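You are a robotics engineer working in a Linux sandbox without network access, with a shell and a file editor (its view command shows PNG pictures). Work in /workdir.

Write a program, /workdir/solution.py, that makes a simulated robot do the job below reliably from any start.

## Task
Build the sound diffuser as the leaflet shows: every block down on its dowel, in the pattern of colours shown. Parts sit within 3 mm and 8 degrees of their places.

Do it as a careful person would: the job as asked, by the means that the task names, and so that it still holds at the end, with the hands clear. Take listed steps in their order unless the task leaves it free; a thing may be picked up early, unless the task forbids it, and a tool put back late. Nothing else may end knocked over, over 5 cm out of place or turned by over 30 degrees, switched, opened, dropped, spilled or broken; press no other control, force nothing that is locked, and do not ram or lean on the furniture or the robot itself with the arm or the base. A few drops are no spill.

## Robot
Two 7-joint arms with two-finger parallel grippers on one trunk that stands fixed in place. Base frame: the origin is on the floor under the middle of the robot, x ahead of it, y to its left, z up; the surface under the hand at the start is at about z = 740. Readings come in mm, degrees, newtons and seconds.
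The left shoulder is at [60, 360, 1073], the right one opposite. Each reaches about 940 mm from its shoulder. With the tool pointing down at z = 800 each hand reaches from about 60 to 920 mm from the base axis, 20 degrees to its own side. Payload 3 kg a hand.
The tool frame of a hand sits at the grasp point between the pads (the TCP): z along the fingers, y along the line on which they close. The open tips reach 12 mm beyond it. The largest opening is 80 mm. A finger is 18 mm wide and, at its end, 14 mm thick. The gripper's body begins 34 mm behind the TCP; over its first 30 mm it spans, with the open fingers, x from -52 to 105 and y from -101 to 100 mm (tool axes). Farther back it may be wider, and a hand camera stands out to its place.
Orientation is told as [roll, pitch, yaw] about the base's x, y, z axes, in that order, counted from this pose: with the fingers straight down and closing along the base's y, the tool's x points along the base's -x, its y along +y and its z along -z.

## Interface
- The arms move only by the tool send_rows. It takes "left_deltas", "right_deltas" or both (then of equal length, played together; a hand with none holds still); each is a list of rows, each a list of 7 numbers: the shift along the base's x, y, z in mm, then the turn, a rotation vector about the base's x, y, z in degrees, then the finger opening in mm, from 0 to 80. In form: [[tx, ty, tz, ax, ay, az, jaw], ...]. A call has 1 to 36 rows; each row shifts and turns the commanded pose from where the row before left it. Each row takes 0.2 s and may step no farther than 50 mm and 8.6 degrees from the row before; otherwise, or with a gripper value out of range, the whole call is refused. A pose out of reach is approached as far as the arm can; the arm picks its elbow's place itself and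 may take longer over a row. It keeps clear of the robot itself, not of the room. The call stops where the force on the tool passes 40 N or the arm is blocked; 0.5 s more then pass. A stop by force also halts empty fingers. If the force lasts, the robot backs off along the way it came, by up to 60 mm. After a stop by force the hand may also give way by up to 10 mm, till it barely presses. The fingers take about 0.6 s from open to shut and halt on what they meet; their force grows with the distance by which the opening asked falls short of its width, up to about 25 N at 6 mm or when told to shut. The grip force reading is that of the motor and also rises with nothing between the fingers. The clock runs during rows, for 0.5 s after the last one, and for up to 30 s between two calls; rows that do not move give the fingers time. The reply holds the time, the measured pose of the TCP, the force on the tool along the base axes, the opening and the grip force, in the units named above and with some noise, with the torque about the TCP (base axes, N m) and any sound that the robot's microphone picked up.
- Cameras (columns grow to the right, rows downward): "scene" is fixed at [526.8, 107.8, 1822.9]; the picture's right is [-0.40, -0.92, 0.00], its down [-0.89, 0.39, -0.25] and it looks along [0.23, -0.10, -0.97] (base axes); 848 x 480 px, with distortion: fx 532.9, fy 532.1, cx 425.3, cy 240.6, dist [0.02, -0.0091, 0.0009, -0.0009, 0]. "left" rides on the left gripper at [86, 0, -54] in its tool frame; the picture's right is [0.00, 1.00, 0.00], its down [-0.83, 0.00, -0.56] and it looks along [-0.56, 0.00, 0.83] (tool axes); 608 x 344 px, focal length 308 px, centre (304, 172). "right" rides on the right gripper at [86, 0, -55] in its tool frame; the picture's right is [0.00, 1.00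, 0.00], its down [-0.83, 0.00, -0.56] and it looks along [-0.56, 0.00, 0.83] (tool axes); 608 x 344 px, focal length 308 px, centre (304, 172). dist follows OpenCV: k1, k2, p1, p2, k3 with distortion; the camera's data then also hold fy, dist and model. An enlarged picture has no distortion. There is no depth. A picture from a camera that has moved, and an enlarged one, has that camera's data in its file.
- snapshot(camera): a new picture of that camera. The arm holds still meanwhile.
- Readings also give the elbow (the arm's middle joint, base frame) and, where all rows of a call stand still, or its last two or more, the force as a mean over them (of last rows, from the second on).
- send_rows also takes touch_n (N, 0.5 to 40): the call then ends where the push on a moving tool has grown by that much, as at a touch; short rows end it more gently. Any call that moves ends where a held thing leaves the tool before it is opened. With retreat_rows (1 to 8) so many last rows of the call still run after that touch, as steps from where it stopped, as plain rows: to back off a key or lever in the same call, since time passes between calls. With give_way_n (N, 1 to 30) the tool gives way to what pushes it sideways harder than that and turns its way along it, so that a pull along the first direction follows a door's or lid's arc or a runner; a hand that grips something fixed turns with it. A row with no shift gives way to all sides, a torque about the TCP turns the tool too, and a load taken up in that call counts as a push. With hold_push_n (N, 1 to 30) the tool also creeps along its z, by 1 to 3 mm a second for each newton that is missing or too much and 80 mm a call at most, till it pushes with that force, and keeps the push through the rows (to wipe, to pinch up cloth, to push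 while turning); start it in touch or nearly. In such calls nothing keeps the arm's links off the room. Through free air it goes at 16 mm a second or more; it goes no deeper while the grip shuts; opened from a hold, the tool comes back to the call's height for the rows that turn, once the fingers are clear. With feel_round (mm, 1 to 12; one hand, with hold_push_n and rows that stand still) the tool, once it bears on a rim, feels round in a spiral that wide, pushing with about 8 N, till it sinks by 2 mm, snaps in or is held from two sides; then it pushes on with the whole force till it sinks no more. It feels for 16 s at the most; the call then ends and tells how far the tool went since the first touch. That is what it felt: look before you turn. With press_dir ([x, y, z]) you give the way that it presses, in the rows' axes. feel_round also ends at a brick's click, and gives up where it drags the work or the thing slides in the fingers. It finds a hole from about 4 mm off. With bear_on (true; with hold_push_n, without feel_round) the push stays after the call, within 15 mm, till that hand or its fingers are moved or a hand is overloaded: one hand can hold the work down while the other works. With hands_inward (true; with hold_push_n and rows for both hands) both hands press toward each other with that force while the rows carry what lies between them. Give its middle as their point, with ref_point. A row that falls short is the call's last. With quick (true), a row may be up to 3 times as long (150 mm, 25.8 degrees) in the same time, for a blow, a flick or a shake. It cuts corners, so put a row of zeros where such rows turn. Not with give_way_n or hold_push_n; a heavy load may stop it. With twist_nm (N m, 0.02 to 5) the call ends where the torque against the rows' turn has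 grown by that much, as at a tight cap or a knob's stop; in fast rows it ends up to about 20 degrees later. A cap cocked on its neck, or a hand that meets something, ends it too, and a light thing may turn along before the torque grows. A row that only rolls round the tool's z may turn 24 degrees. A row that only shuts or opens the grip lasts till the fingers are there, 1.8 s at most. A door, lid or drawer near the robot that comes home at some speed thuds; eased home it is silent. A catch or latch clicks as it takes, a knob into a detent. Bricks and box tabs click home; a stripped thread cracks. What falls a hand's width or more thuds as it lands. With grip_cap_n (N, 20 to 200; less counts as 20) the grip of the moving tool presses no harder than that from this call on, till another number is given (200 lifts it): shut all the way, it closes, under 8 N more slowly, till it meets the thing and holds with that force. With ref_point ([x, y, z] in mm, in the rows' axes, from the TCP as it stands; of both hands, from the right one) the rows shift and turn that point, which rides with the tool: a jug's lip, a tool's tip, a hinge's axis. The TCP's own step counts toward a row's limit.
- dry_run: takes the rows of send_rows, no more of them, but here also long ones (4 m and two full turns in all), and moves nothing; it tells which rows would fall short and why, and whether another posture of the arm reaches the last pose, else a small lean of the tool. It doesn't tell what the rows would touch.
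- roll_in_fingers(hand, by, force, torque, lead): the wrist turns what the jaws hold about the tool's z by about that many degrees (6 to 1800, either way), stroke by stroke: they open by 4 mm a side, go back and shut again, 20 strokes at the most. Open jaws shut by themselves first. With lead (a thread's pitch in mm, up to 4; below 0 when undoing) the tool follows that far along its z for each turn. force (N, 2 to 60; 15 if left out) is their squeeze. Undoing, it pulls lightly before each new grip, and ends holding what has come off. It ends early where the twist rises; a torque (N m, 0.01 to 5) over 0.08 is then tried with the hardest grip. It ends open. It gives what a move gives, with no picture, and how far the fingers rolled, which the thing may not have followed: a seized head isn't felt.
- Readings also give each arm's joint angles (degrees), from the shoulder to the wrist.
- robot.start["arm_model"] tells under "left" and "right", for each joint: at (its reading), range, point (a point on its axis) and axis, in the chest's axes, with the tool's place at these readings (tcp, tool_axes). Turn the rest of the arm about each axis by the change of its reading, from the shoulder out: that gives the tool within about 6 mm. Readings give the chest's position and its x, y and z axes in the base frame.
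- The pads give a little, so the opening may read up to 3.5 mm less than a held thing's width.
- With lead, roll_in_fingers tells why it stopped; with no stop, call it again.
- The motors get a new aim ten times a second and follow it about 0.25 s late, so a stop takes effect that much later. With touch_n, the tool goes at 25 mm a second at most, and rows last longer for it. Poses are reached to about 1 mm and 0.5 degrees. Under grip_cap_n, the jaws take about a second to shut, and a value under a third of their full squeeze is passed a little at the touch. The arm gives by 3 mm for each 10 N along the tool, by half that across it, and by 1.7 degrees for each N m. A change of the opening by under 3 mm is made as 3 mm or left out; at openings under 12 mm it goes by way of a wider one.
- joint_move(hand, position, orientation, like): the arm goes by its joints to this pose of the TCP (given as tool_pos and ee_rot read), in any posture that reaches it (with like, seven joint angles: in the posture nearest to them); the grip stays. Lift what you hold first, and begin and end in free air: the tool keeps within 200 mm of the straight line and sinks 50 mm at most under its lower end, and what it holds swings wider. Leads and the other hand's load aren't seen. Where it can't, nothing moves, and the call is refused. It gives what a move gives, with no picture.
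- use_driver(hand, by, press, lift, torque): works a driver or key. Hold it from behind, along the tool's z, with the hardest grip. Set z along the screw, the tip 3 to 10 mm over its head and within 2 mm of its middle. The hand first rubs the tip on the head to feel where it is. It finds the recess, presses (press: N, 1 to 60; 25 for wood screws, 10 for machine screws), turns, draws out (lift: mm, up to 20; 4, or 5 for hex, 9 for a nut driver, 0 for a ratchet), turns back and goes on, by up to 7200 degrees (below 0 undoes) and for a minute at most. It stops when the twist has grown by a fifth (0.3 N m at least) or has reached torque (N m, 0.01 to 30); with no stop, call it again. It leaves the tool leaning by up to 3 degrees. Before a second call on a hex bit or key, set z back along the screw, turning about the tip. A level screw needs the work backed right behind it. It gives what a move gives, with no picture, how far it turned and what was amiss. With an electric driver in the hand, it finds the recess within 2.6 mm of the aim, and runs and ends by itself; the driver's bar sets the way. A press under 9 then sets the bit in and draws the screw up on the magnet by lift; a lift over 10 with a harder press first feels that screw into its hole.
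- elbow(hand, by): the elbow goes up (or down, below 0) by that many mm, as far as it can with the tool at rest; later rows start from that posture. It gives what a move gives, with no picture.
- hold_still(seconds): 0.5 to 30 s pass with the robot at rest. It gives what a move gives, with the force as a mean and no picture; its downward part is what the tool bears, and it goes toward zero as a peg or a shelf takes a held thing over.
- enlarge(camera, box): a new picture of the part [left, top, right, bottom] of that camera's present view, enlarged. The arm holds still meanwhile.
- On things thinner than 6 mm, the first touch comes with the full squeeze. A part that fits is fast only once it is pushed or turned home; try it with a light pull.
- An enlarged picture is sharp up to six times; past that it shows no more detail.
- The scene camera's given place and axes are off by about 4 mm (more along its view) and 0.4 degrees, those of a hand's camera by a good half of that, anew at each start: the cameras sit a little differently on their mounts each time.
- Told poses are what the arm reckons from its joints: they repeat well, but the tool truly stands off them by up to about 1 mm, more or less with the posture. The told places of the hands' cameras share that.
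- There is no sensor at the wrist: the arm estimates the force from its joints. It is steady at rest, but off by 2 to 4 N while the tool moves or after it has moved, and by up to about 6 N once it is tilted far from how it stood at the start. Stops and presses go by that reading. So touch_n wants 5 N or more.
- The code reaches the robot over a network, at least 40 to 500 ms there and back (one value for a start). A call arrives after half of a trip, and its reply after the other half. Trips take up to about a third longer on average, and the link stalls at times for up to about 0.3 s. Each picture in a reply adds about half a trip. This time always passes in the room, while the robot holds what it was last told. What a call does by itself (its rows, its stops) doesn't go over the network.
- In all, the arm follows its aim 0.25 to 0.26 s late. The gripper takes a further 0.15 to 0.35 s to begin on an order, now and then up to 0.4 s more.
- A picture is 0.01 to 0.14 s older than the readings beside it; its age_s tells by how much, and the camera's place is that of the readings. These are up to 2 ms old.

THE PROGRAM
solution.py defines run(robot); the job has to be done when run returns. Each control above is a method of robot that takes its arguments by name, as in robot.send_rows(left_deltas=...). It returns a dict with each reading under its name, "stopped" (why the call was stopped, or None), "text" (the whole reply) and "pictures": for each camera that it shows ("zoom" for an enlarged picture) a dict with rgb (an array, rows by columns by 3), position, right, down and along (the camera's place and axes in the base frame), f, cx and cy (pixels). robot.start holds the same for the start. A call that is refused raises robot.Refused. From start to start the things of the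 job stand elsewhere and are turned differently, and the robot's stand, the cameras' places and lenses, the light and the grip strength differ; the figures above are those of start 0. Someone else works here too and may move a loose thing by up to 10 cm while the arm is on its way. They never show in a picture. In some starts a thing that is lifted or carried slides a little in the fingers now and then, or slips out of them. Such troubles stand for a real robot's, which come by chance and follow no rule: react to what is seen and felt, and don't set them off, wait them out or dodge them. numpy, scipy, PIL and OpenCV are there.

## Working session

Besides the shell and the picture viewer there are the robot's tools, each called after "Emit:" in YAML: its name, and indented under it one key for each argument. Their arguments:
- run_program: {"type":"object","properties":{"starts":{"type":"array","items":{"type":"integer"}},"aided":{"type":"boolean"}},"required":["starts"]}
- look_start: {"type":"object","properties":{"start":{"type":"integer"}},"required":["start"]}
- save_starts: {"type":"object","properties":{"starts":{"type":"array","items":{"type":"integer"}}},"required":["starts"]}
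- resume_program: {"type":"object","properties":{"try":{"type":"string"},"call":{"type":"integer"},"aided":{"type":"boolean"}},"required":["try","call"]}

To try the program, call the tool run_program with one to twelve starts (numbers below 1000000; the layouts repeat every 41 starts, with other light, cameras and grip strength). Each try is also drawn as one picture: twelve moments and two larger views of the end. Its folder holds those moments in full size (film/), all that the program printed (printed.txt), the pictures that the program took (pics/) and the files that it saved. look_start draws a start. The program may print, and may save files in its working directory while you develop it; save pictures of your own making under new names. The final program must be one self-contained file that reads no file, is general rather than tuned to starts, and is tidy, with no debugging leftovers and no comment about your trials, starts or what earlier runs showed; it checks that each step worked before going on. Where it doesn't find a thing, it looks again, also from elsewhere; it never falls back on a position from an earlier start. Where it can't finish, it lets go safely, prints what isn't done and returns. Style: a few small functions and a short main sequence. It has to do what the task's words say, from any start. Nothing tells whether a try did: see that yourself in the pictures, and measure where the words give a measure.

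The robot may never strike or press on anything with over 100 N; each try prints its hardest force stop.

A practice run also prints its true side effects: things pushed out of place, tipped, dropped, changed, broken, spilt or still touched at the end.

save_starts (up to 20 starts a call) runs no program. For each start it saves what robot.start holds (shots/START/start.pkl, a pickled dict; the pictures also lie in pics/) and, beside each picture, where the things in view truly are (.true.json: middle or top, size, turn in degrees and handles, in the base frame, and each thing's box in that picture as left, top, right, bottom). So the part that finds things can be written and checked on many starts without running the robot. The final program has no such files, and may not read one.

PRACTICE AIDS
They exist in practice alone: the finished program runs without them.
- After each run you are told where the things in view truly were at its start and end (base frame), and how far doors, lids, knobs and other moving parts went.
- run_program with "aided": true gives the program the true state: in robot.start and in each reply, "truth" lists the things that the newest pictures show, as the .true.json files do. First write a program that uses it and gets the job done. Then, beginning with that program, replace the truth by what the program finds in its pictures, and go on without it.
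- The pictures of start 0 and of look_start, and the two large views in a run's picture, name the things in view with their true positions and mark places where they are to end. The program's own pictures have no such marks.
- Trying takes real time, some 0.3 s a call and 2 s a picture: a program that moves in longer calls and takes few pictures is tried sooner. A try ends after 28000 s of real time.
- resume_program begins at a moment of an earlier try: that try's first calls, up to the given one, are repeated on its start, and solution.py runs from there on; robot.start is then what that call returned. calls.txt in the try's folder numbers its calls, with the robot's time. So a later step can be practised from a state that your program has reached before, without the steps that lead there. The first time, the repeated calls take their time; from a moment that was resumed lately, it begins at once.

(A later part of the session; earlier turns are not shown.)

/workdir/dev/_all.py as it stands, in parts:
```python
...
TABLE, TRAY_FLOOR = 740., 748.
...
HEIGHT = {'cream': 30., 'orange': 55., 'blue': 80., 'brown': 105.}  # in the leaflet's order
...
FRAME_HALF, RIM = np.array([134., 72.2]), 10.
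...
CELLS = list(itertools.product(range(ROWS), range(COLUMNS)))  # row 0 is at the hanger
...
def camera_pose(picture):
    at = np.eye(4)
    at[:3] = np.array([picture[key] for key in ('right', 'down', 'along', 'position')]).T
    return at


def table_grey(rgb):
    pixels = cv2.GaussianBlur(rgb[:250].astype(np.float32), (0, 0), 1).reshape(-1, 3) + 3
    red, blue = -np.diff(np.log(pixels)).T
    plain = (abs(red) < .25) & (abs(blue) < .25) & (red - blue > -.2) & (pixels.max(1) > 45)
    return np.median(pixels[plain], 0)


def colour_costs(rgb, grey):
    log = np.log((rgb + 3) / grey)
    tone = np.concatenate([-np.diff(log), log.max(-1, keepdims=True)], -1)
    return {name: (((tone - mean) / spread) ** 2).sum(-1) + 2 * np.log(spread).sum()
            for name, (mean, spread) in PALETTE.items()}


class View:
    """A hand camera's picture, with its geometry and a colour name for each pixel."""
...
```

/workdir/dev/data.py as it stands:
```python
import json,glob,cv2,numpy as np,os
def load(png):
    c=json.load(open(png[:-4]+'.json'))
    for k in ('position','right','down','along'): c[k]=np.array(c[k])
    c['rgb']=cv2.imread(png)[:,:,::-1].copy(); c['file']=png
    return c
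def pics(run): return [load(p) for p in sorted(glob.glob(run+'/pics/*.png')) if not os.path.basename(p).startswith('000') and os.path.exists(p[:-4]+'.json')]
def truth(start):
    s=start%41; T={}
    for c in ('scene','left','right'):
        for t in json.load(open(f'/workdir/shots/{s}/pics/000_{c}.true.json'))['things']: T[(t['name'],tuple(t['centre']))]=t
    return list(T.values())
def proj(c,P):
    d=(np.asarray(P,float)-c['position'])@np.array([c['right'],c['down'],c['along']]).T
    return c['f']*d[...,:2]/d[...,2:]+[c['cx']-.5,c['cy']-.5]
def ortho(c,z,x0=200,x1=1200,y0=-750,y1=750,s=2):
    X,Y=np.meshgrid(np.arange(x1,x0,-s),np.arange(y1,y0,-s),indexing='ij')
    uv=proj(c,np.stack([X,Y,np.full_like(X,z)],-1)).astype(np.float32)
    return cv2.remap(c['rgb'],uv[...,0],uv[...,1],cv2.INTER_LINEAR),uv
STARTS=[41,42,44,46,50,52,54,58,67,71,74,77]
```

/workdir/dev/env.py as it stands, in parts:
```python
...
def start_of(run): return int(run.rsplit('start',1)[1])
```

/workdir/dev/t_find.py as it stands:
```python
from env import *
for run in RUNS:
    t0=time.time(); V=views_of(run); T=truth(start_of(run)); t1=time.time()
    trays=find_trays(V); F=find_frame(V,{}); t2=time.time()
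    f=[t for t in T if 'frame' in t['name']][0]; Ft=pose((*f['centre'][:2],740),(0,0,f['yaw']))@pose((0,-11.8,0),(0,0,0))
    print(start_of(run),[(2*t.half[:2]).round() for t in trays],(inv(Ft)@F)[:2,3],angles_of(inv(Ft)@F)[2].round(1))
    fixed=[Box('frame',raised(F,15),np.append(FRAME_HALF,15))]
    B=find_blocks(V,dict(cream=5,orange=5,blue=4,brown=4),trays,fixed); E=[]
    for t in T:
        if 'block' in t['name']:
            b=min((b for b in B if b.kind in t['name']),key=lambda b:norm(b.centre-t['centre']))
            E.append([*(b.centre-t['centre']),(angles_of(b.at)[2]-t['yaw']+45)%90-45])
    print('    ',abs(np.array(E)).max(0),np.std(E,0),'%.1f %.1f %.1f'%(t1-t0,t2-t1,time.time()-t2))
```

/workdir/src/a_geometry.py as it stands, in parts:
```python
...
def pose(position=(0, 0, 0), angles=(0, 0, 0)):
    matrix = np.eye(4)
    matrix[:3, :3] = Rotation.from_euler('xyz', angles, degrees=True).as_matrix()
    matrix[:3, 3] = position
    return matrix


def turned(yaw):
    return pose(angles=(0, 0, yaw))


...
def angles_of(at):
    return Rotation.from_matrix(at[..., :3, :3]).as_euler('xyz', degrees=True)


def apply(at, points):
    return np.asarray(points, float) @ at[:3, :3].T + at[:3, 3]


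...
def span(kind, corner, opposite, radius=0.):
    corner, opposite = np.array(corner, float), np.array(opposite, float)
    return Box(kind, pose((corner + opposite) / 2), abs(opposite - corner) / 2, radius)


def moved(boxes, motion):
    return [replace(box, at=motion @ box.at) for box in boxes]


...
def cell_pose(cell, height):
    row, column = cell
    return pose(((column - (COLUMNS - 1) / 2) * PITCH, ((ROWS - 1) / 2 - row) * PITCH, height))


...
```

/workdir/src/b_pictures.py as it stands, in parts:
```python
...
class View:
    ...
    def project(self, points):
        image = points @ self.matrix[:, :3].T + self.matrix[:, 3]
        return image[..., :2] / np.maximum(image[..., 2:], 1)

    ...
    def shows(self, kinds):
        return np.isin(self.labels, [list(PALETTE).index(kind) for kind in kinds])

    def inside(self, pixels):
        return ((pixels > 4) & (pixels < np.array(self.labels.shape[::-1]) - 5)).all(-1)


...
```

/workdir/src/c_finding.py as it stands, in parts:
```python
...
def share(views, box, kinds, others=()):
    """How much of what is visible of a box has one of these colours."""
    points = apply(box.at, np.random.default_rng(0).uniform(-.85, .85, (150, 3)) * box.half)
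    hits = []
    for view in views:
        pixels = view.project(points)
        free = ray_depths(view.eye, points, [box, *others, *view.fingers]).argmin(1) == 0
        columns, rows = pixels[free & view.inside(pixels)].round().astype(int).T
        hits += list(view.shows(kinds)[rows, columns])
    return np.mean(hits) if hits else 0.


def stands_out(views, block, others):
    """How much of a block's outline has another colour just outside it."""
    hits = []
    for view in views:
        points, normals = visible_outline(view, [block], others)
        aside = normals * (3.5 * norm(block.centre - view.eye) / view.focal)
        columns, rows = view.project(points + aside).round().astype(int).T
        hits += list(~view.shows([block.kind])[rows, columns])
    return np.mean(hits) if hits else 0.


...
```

```bash
cd /workdir && python3 - <<'EOF'
s=open('src/b_pictures.py').read()
s=s.replace('''    def inside(self, pixels):''','''    def shows_at(self, points, kinds):
        pixels = self.project(points)
        columns, rows = pixels[self.inside(pixels)].round().astype(int).T
        return np.isin(self.labels[rows, columns], [list(PALETTE).index(kind) for kind in kinds])

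    def inside(self, pixels):''')
open('src/b_pictures.py','w').write(s)
s=open('src/c_finding.py').read()
s=s.replace('''        columns, rows = view.project(points + aside).round().astype(int).T
        hits += list(~view.shows([block.kind])[rows, columns])''','''        hits += list(~view.shows_at(points + aside, [block.kind]))''')
s=s.replace('''        pixels = view.project(points)
        free =''','''        free =''').replace('''        columns, rows = pixels[free & view.inside(pixels)].round().astype(int).T
        hits += list(view.shows(kinds)[rows, columns])''','''        hits += list(view.shows_at(points[free], kinds))''')
open('src/c_finding.py','w').write(s)
EOF
cd dev; python3 t_find.py
```

```text
101 [array([284., 326.]), array([290., 329.])] [-3.02 -1.24] -0.4
    brown 0.71(72 99 100) 0.65(68 98 97) | 0.20(40 83 60) 0.10(25 70 60) 8
    blue 0.71(76 93 100) 0.64(64 100 100) | 4
    orange 0.72(73 100 99) 0.72(73 99 100) | 0.27(63 43 100) 0.22(51 97 45) 13
    cream 0.66(68 97 100) 0.64(79 100 81) | 0.34(73 53 87) 0.34(45 96 77) 15
     [2.66 3.06 0.5  6.38] [0.56 0.63 0.25 2.01] 1.9 5.2 6.2
106 [array([330., 289.]), array([329., 292.])] [-2.96 -0.46] 0.3
    brown 0.81(83 99 97) 0.80(83 97 99) | 0.14(50 54 50) 0.13(54 38 64) 9
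    blue 0.73(73 100 100) 0.68(69 99 100) | 4
    orange 0.77(77 100 100) 0.77(77 99 100) | 0.28(51 100 54) 0.22(44 98 51) 12
    cream 0.57(57 100 100) 0.52(54 96 100) | 0.25(36 85 82) 0.16(42 49 77) 13
     [3.03 3.19 0.5  2.41] [1.02 1.86 0.25 1.27] 1.5 5.0 6.1
108 [array([330., 290.]), array([287., 329.])] [-0.56 -0.54] -0.1
    brown 0.73(85 87 99) 0.72(82 88 99) | 0.11(30 100 35) 0.04(17 100 24) 7
    blue 0.79(81 97 100) 0.78(80 97 100) | 4
    orange 0.82(82 100 100) 0.74(75 99 100) | 0.27(56 100 48) 0.20(36 99 57) 10
    cream 0.71(71 100 100) 0.65(66 99 100) | 0.20(36 68 82) 0.13(45 32 90) 9
     [1.01 1.4  0.5  4.94] [0.49 0.81 0.25 1.68] 1.4 5.8 5.1
110 [array([287., 326.]), array([287., 329.])] [-0.58  1.53] 0.2
    brown 0.88(93 94 100) 0.77(84 95 97) | 0.27(47 99 58) 0.20(39 99 52) 9
    blue 0.84(84 100 100) 0.78(79 98 100) | 4
    orange 0.91(92 100 100) 0.89(89 100 100) | 0.24(57 98 42) 0.23(35 97 66) 13
    cream 0.69(74 96 96) 0.66(67 99 100) | 0.15(23 79 82) 0.10(23 65 68) 8
     [2.09 2.97 0.5  3.05] [0.44 0.71 0.25 1.65] 1.2 4.9 5.8
112 [array([290., 329.]), array([329., 288.])] [-1.57 -1.84] 0.1
    brown 0.75(76 99 100) 0.65(70 99 94) | 0.11(39 59 46) 0.11(22 95 51) 7
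    blue 0.72(77 94 100) 0.67(69 97 100) | 4
    orange 0.72(72 100 99) 0.68(68 99 100) | 0.23(40 100 58) 0.21(46 100 45) 14
    cream 0.57(58 100 98) 0.55(56 98 100) | 0.19(51 41 94) 0.19(35 59 95) 13
     [3.78 3.18 0.5  9.  ] [1.01 1.18 0.25 2.82] 1.2 4.9 7.5
115 [array([332., 287.]), array([290., 329.])] [ 1.09 -0.69] 0.1
    brown 0.76(80 95 100) 0.67(83 81 100) | 4
    blue 0.80(81 100 99) 0.71(71 100 100) | 4
    orange 0.79(80 99 100) 0.69(83 83 100) | 0.25(36 94 74) 0.19(42 99 45) 10
    cream 0.50(57 87 100) 0.49(66 91 81) | 0.36(45 83 97) 0.36(47 80 94) 11
     [2.24 1.28 0.5  6.23] [1.61 0.54 0.25 2.42] 1.3 5.1 5.4
118 [array([287., 326.]), array([330., 289.])] [-1.28  0.55] -0.2
    brown 0.76(81 98 95) 0.73(76 96 100) | 0.27(50 98 55) 0.16(33 73 67) 11
    blue 0.82(82 100 100) 0.72(72 100 100) | 4
    orange 0.82(82 100 100) 0.80(80 100 100) | 0.23(40 100 57) 0.21(49 98 44) 12
    cream 0.65(67 97 100) 0.57(57 100 100) | 0.30(45 91 73) 0.18(44 85 48) 13
     [1.99 1.97 0.5  5.06] [0.83 0.64 0.25 1.5 ] 1.6 5.6 6.4
82 [array([287., 329.]), array([287., 332.])] [0.29 0.24] -0.0
    brown 0.61(62 100 98) 0.58(62 98 96) | 0.14(30 94 48) 0.05(15 97 37) 6
    blue 0.76(76 100 100) 0.69(69 99 100) | 4
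    orange 0.72(73 99 100) 0.70(70 100 100) | 0.25(41 98 62) 0.22(52 100 41) 9
    cream 0.56(67 100 83) 0.51(53 98 99) | 0.29(52 82 67) 0.18(27 93 73) 10
     [3.97 1.56 0.5  3.22] [1.79 0.81 0.25 1.33] 1.4 6.9 5.0
85 [array([287., 326.]), array([293., 331.])] [-0.93  2.33] -0.2
    brown 0.76(77 99 100) 0.65(66 98 100) | 0.29(55 94 57) 0.21(32 85 77) 10
    blue 0.71(72 99 100) 0.63(63 100 100) | 0.02(45 5 97) 5
    orange 0.82(82 100 100) 0.79(79 100 100) | 0.24(40 100 58) 0.23(52 99 43) 12
    cream 0.59(59 100 100) 0.56(56 100 100) | 0.24(45 55 95) 0.11(33 34 94) 7
     [2.67 1.37 0.5  3.14] [0.69 0.62 0.25 1.51] 1.2 5.1 5.6
89 [array([293., 323.]), array([326., 290.])] [-0.2   0.98] -0.1
    brown 0.81(82 99 100) 0.79(81 97 100) | 0.19(36 99 55) 0.14(31 87 52) 8
    blue 0.76(79 95 100) 0.71(71 100 100) | 4
    orange 0.84(84 100 100) 0.84(84 100 100) | 0.24(41 99 59) 0.24(58 88 46) 12
    cream 0.53(67 100 80) 0.47(60 94 83) | 0.39(71 72 76) 0.28(36 95 82) 14
     [0.96 3.32 0.5  4.24] [0.32 1.38 0.25 1.32] 1.1 4.9 6.0
91 [array([287., 326.]), array([289., 329.])] [ 1.47 -0.86] -0.3
    brown 0.76(79 96 99) 0.75(75 99 100) | 0.11(27 95 44) 0.09(20 100 48) 6
    blue 0.85(88 97 100) 0.84(85 99 100) | 4
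    orange 0.88(88 100 100) 0.81(81 100 100) | 0.24(54 99 45) 0.21(33 98 64) 10
    cream 0.73(75 98 100) 0.47(60 99 79) | 0.24(41 71 82) 0.11(37 35 87) 9
     [1.69 1.7  0.5  3.59] [0.61 0.45 0.25 1.62] 1.3 5.1 5.2
94 [array([287., 330.]), array([333., 291.])] [0.92 2.78] 0.2
    brown 0.69(70 99 100) 0.66(66 100 100) | 0.21(33 93 67) 0.09(22 98 43) 11
    blue 0.70(71 99 100) 0.65(67 96 100) | 4
    orange 0.66(70 94 100) 0.58(59 99 99) | 0.21(52 97 41) 0.20(54 99 37) 11
    cream 0.56(56 100 100) 0.50(55 100 91) | 0.27(36 96 77) 0.20(45 69 63) 15
     [2.97 1.61 0.5  8.25] [1.38 0.73 0.25 3.39] 1.2 5.4 6.1
```

```bash
cd /workdir && cat > src/d_leaflet.py <<'EOF'
def quadrilaterals(view):
    """Dark four-sided outlines on a bright ground, corners clockwise from a long side."""
    light = view.rgb.mean(2)
    dark = (light < .55 * cv2.dilate(light, np.ones((41, 41)))).astype(np.uint8)
    for contour in cv2.findContours(dark, cv2.RETR_LIST, cv2.CHAIN_APPROX_NONE)[0]:
        if cv2.contourArea(contour) > 700:
            filled = cv2.drawContours(np.zeros_like(dark), [contour], 0, 1, cv2.FILLED)
            size = int(cv2.contourArea(contour) ** .5 / 4) | 1
            core = cv2.findNonZero(cv2.morphologyEx(filled, cv2.MORPH_OPEN, np.ones((size, size))))
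            if core is not None and len(core) > 700:
                corners = np.float32(cv2.approxPolyN(cv2.convexHull(core), 4)).reshape(-1, 2)
                if len(corners) == 4:
                    sides = norm(corners - np.roll(corners, -1, 0), axis=1)
                    yield from (np.roll(corners, -k - sides.argmax(), 0) for k in (0, 2))


def read_panel(view, corners):
    """Colours of a drawing of the frame from above, and how poorly it fits being one."""
    outer = np.float32([(-1, 1), (1, 1), (1, -1), (-1, -1)] * FRAME_HALF)
    to_picture = cv2.getPerspectiveTransform(outer, corners)

    def sample(points):
        pixels = cv2.perspectiveTransform(np.float32(points), to_picture)
        return cv2.remap(view.rgb, pixels, None, cv2.INTER_LINEAR, borderMode=cv2.BORDER_REPLICATE)

    spots = np.array(list(itertools.product((-1, 0, 1), repeat=2)))
    paper = np.median(sample([[(x, FRAME_HALF[1] + 14) for x in (-100, -60, 60, 100)]])[0], 0)
    hanger = np.median(sample([6 * spots + (0, FRAME_HALF[1] + 10)])[0], 0)
    cells = sample([8 * spots + cell_pose(cell, 0)[:2, 3] for cell in CELLS])
    costs = colour_costs(cells, paper * (.5, .52, .55))
    costs = np.array([costs[colour].mean(1) for colour in HEIGHT])
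    pattern = {cell: list(HEIGHT)[index] for cell, index in zip(CELLS, costs.argmin(0))}
    marked = hanger[2] / paper[2] < .7 * hanger[0] / paper[0] and len(set(pattern.values())) > 2
    DBG.append((costs, cells, paper, marked))
    return costs.min(0).max() if marked else np.inf, pattern, corners, paper


def find_panel(view):
    return min((read_panel(view, corners) for corners in quadrilaterals(view)),
               key=lambda reading: reading[0], default=(np.inf, None, None, None))


def leaflet_box(view, corners, paper):
    """The leaflet as an obstacle, from where its sheet stands on the table."""
    def on_table(pixels):
        rays = view.rays(pixels)
        return view.eye + rays * (TABLE - view.eye[2]) / np.minimum(rays[:, 2:], -.05)

    sheet = (abs(np.log((view.rgb + 3) / paper)) < .2).all(2).astype(np.uint8)
    patches = cv2.connectedComponents(cv2.morphologyEx(sheet, cv2.MORPH_CLOSE, np.ones((5, 5))))[1]
    around = cv2.polylines(np.zeros_like(sheet), [np.int32(corners)], True, 1, 11) & sheet
    rows, columns = np.nonzero(patches == np.bincount(patches[around > 0]).argmax())
    dx, dy, _ = np.diff(on_table(corners[2:]), axis=0)[0]
    facing = turned(-np.degrees(np.arctan(dx / dy)))
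    ground = apply(inv(facing), on_table(np.c_[columns, rows].astype(float)))
    foot = np.percentile(ground[:, 0], .2)
    sides = ground[ground[:, 0] < foot + 50, 1]
    lean = facing @ pose((foot, 0, TABLE), (0, 12, 0))
    return moved([span('leaflet', (0, sides.min(), 0), (150, sides.max(), 340))], lean)[0]


DBG=[]
EOF
cat > dev/t_leaf.py <<'EOF'
from env import *
import env
ims=[]; C={k:[] for k in HEIGHT}
for run in sorted(glob.glob('/workdir/runs/00[89]_*')):
    nominal=pose((-85.68,0,54.31),(145.78,0,90)); P=pics(run); c=P[6]
    v=View(c,camera_pose(c),camera_pose(c)@inv(nominal),80,table_grey(P[3]['rgb']))
    env.DBG.clear()
    R=sorted((read_panel(v,q) for q in quadrilaterals(v)),key=lambda r:r[0])
    m,pat,q,paper=R[0]
    if pat is None or not np.isfinite(m): print(run,'none',len(R)); ims.append(cv2.resize(c['rgb'][:,:,::-1],(304,172))); continue
    costs,cells,paper,_=[d for d in env.DBG if d[3] and d[0].min(0).max()==m][0]
    for cell,col in zip(CELLS,cells): log=np.log((col.mean(0)+3)/(paper*(.5,.52,.55))); C[pat[cell]].append([*-np.diff(log),log.max()])
    L=leaflet_box(v,q,paper); s=np.sort(costs,0)
    print(start_of(run),'%.1f next %.1f margin %.1f'%(m,R[1][0],(s[1]-s[0]).min()),'/'.join(''.join(pat[r,k][:2][-1] if pat[r,k]=='blue' else pat[r,k][0] for k in range(6)) for r in range(3)),[list(pat.values()).count(k) for k in HEIGHT],L.corners[0].round(),(2*L.half[1]).round(),angles_of(L.at)[2].round(1))
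    im=c['rgb'][:,:,::-1].copy(); cv2.polylines(im,[np.int32(q)],True,(0,255,0)); cv2.circle(im,np.int32(q[0]).tolist(),3,(0,0,255))
    cv2.polylines(im,[np.int32(v.project(L.corners[[0,1,3,2]]))],True,(255,255,0))
    ims.append(cv2.resize(im,(304,172),interpolation=cv2.INTER_AREA))
for k in C: print(k,np.mean(C[k],0),np.std(C[k],0))
cv2.imwrite('/workdir/view/m1.png',np.vstack([np.hstack(ims[i:i+4]) for i in range(0,24,4)]))
EOF
cd dev; python3 t_leaf.py
```

```text
41 -8.5 next inf margin 12.9 lcbobc/oblcol/coclbo [5, 5, 4, 4] [ 978. -288.  740.] 461.0 2.1
42 -8.7 next inf margin 13.2 lcbobc/oblcol/coclbo [5, 5, 4, 4] [ 853. -243.  740.] 465.0 -0.1
44 -8.7 next inf margin 12.3 lcbobc/oblcol/coclbo [5, 5, 4, 4] [986. -79. 740.] 458.0 -0.0
46 -8.8 next 33.0 margin 11.6 lcbobc/oblcol/coclbo [5, 5, 4, 4] [ 891. -273.  740.] 467.0 2.9
50 -8.4 next 43.7 margin 12.5 lcbobc/oblcol/coclbo [5, 5, 4, 4] [ 959. -230.  740.] 436.0 0.0
52 -8.7 next inf margin 12.3 lcbobc/oblcol/coclbo [5, 5, 4, 4] [ 902. -253.  740.] 465.0 -0.1
54 -8.5 next 19.3 margin 11.4 lcbobc/oblcol/coclbo [5, 5, 4, 4] [ 861. -104.  740.] 460.0 -0.1
58 -8.7 next inf margin 11.7 lcbobc/oblcol/coclbo [5, 5, 4, 4] [ 860. -185.  740.] 465.0 0.3
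67 -8.9 next 58.3 margin 12.8 lcbobc/oblcol/coclbo [5, 5, 4, 4] [ 946. -176.  740.] 458.0 -4.5
71 -8.7 next 22.0 margin 12.6 lcbobc/oblcol/coclbo [5, 5, 4, 4] [934. -79. 740.] 466.0 -0.2
74 -8.7 next inf margin 12.2 lcbobc/oblcol/coclbo [5, 5, 4, 4] [ 856. -382.  740.] 465.0 -3.5
77 -8.7 next 23.4 margin 12.0 lcbobc/oblcol/coclbo [5, 5, 4, 4] [ 951. -186.  740.] 459.0 -0.4
101 -8.7 next 25.5 margin 11.9 lcbobc/oblcol/coclbo [5, 5, 4, 4] [958.  -9. 740.] 462.0 -4.3
106 -8.7 next 29.0 margin 12.6 lcbobc/oblcol/coclbo [5, 5, 4, 4] [ 986. -211.  740.] 453.0 2.4
108 -8.8 next 17.5 margin 12.6 lcbobc/oblcol/coclbo [5, 5, 4, 4] [ 951. -178.  740.] 458.0 -4.1
110 -8.8 next inf margin 12.5 lcbobc/oblcol/coclbo [5, 5, 4, 4] [ 971. -100.  740.] 450.0 0.2
112 -8.8 next 24.0 margin 12.3 lcbobc/oblcol/coclbo [5, 5, 4, 4] [932. -81. 740.] 459.0 0.1
115 -8.8 next inf margin 12.4 lcbobc/oblcol/coclbo [5, 5, 4, 4] [ 857. -386.  740.] 457.0 -2.7
118 -8.6 next inf margin 12.1 lcbobc/oblcol/coclbo [5, 5, 4, 4] [ 961. -190.  740.] 460.0 -0.2
82 -8.8 next 14.6 margin 13.2 lcbobc/oblcol/coclbo [5, 5, 4, 4] [ 968. -281.  740.] 454.0 1.2
85 -8.8 next 23.0 margin 11.7 lcbobc/oblcol/coclbo [5, 5, 4, 4] [985. -75. 740.] 452.0 -0.1
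89 -8.7 next 3.9 margin 12.5 lcbobc/oblcol/coclbo [5, 5, 4, 4] [ 952. -210.  740.] 455.0 -0.0
91 -8.7 next 6.0 margin 13.1 lcbobc/oblcol/coclbo [5, 5, 4, 4] [ 969. -229.  740.] 422.0 1.1
94 -8.9 next 19.0 margin 12.2 lcbobc/oblcol/coclbo [5, 5, 4, 4] [ 980. -164.  740.] 453.0 2.4
cream [0.14 0.32 0.43] [0.01 0.01 0.01]
orange [0.55 0.7  0.36] [0.01 0.03 0.01]
blue [-0.34 -0.25  0.02] [0.02 0.01 0.02]
brown [ 0.35  0.18 -0.33] [0.01 0.01 0.02]
```

View /workdir/view/m1.png

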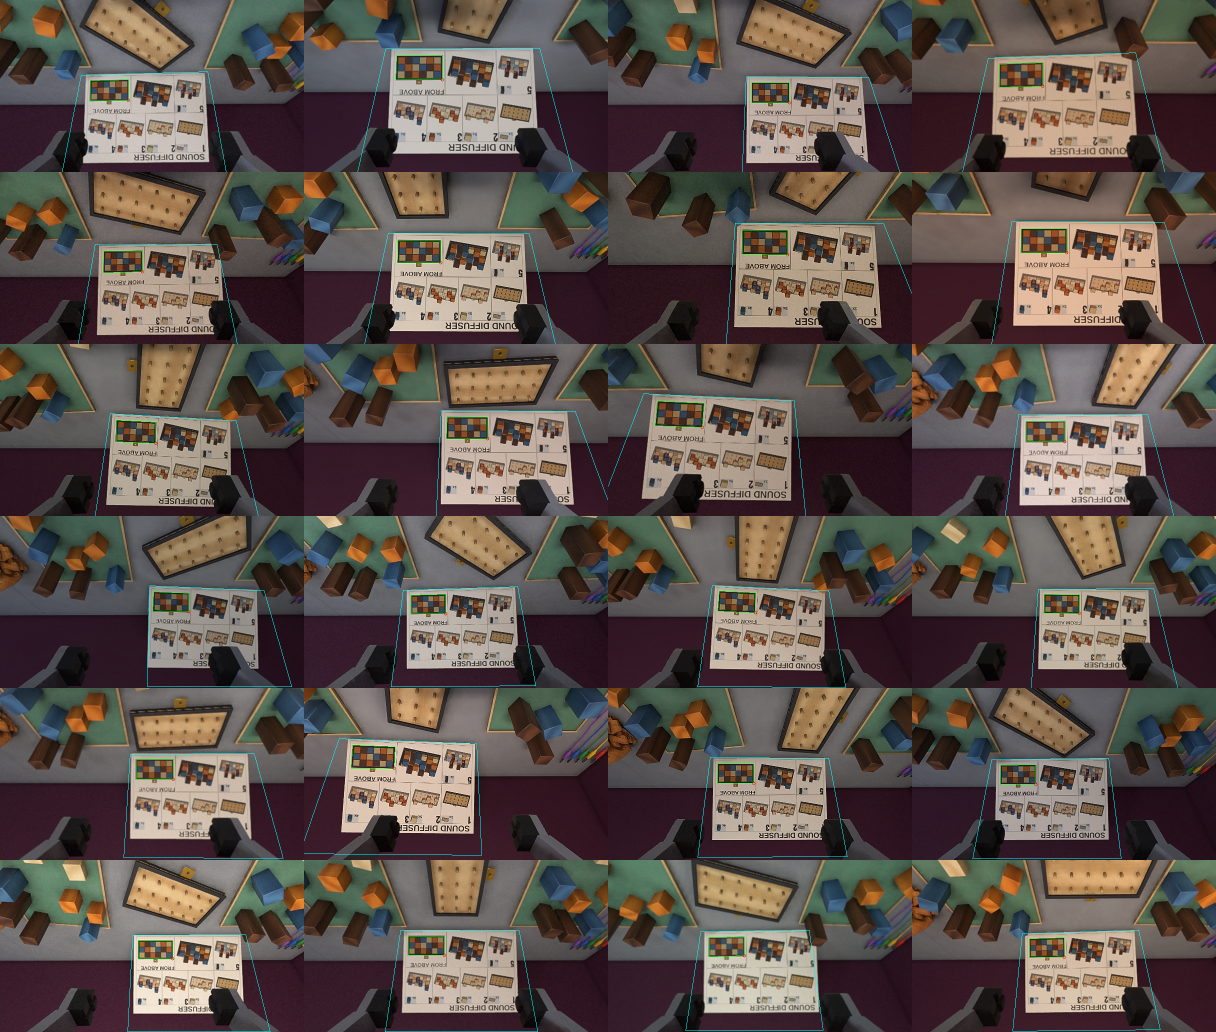

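```bash
cd /workdir && python3 - <<'EOF'
s=open('src/d_leaflet.py').read()
a=s.index("    dx, dy, _ = np.diff"); b=s.index("    lean = facing")
s=s[:a]+'''    ground = on_table(np.c_[columns, rows].astype(float))
    facing = max(map(turned, range(-20, 21)),
                 key=lambda turn: np.sum(ground @ turn[:3, 0] < (ground @ turn[:3, 0]).min() + 10))
    ground = apply(inv(facing), ground)
    foot = np.percentile(ground[:, 0], .2)
    sides = ground[ground[:, 0] < foot + 25, 1]
'''+s[b:]
s=s.replace("    DBG.append((costs, cells, paper, marked))\n","").replace("DBG=[]\n","")
open('src/d_leaflet.py','w').write(s)
EOF
cat > dev/t_leaf.py <<'EOF'
from env import *
ims=[]
for run in sorted(glob.glob('/workdir/runs/00[89]_*')):
    nominal=pose((-85.68,0,54.31),(145.78,0,90)); P=pics(run); c=P[6]
    v=View(c,camera_pose(c),camera_pose(c)@inv(nominal),80,table_grey(P[3]['rgb']))
    m,pat,q,paper=find_panel(v); L=leaflet_box(v,q,paper)
    print(start_of(run),L.corners[0].round(),(2*L.half[1]).round(),angles_of(L.at)[2].round(1),end='; ')
    H=cv2.getPerspectiveTransform(q,np.float32([(20,50),(220,50),(220,158),(20,158)]))
    ims.append(cv2.warpPerspective(c['rgb'][:,:,::-1],H,(240,170)))
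cv2.imwrite('/workdir/view/m1.png',np.vstack([np.hstack(ims[i:i+4]) for i in range(0,12,4)]))
EOF
cd dev; python3 t_leaf.py
```

```text
41 [ 970. -275.  740.] 444.0 0.0; 42 [ 854. -233.  740.] 444.0 0.0; 44 [986. -77. 740.] 442.0 0.0; 46 [ 891. -263.  740.] 434.0 3.0; 50 [ 964. -224.  740.] 419.0 1.0; 52 [ 902. -243.  740.] 444.0 0.0; 54 [ 857. -100.  740.] 448.0 -2.0; 58 [ 859. -178.  740.] 445.0 0.0; 67 [ 944. -172.  740.] 442.0 -5.0; 71 [931. -77. 740.] 450.0 -1.0; 74 [ 859. -368.  740.] 444.0 -3.0; 77 [ 958. -183.  740.] 443.0 1.0; 101 [959.  -9. 740.] 441.0 -4.0; 106 [ 985. -202.  740.] 438.0 2.0; 108 [ 950. -172.  740.] 444.0 -5.0; 110 [970. -96. 740.] 439.0 -1.0; 112 [932. -78. 740.] 442.0 0.0; 115 [ 857. -370.  740.] 437.0 -3.0; 118 [ 962. -185.  740.] 444.0 0.0; 82 [ 967. -271.  740.] 438.0 1.0; 85 [983. -72. 740.] 439.0 -1.0; 89 [ 952. -202.  740.] 437.0 0.0; 91 [ 969. -221.  740.] 405.0 1.0; 94 [ 982. -160.  740.] 438.0 3.0; 
```

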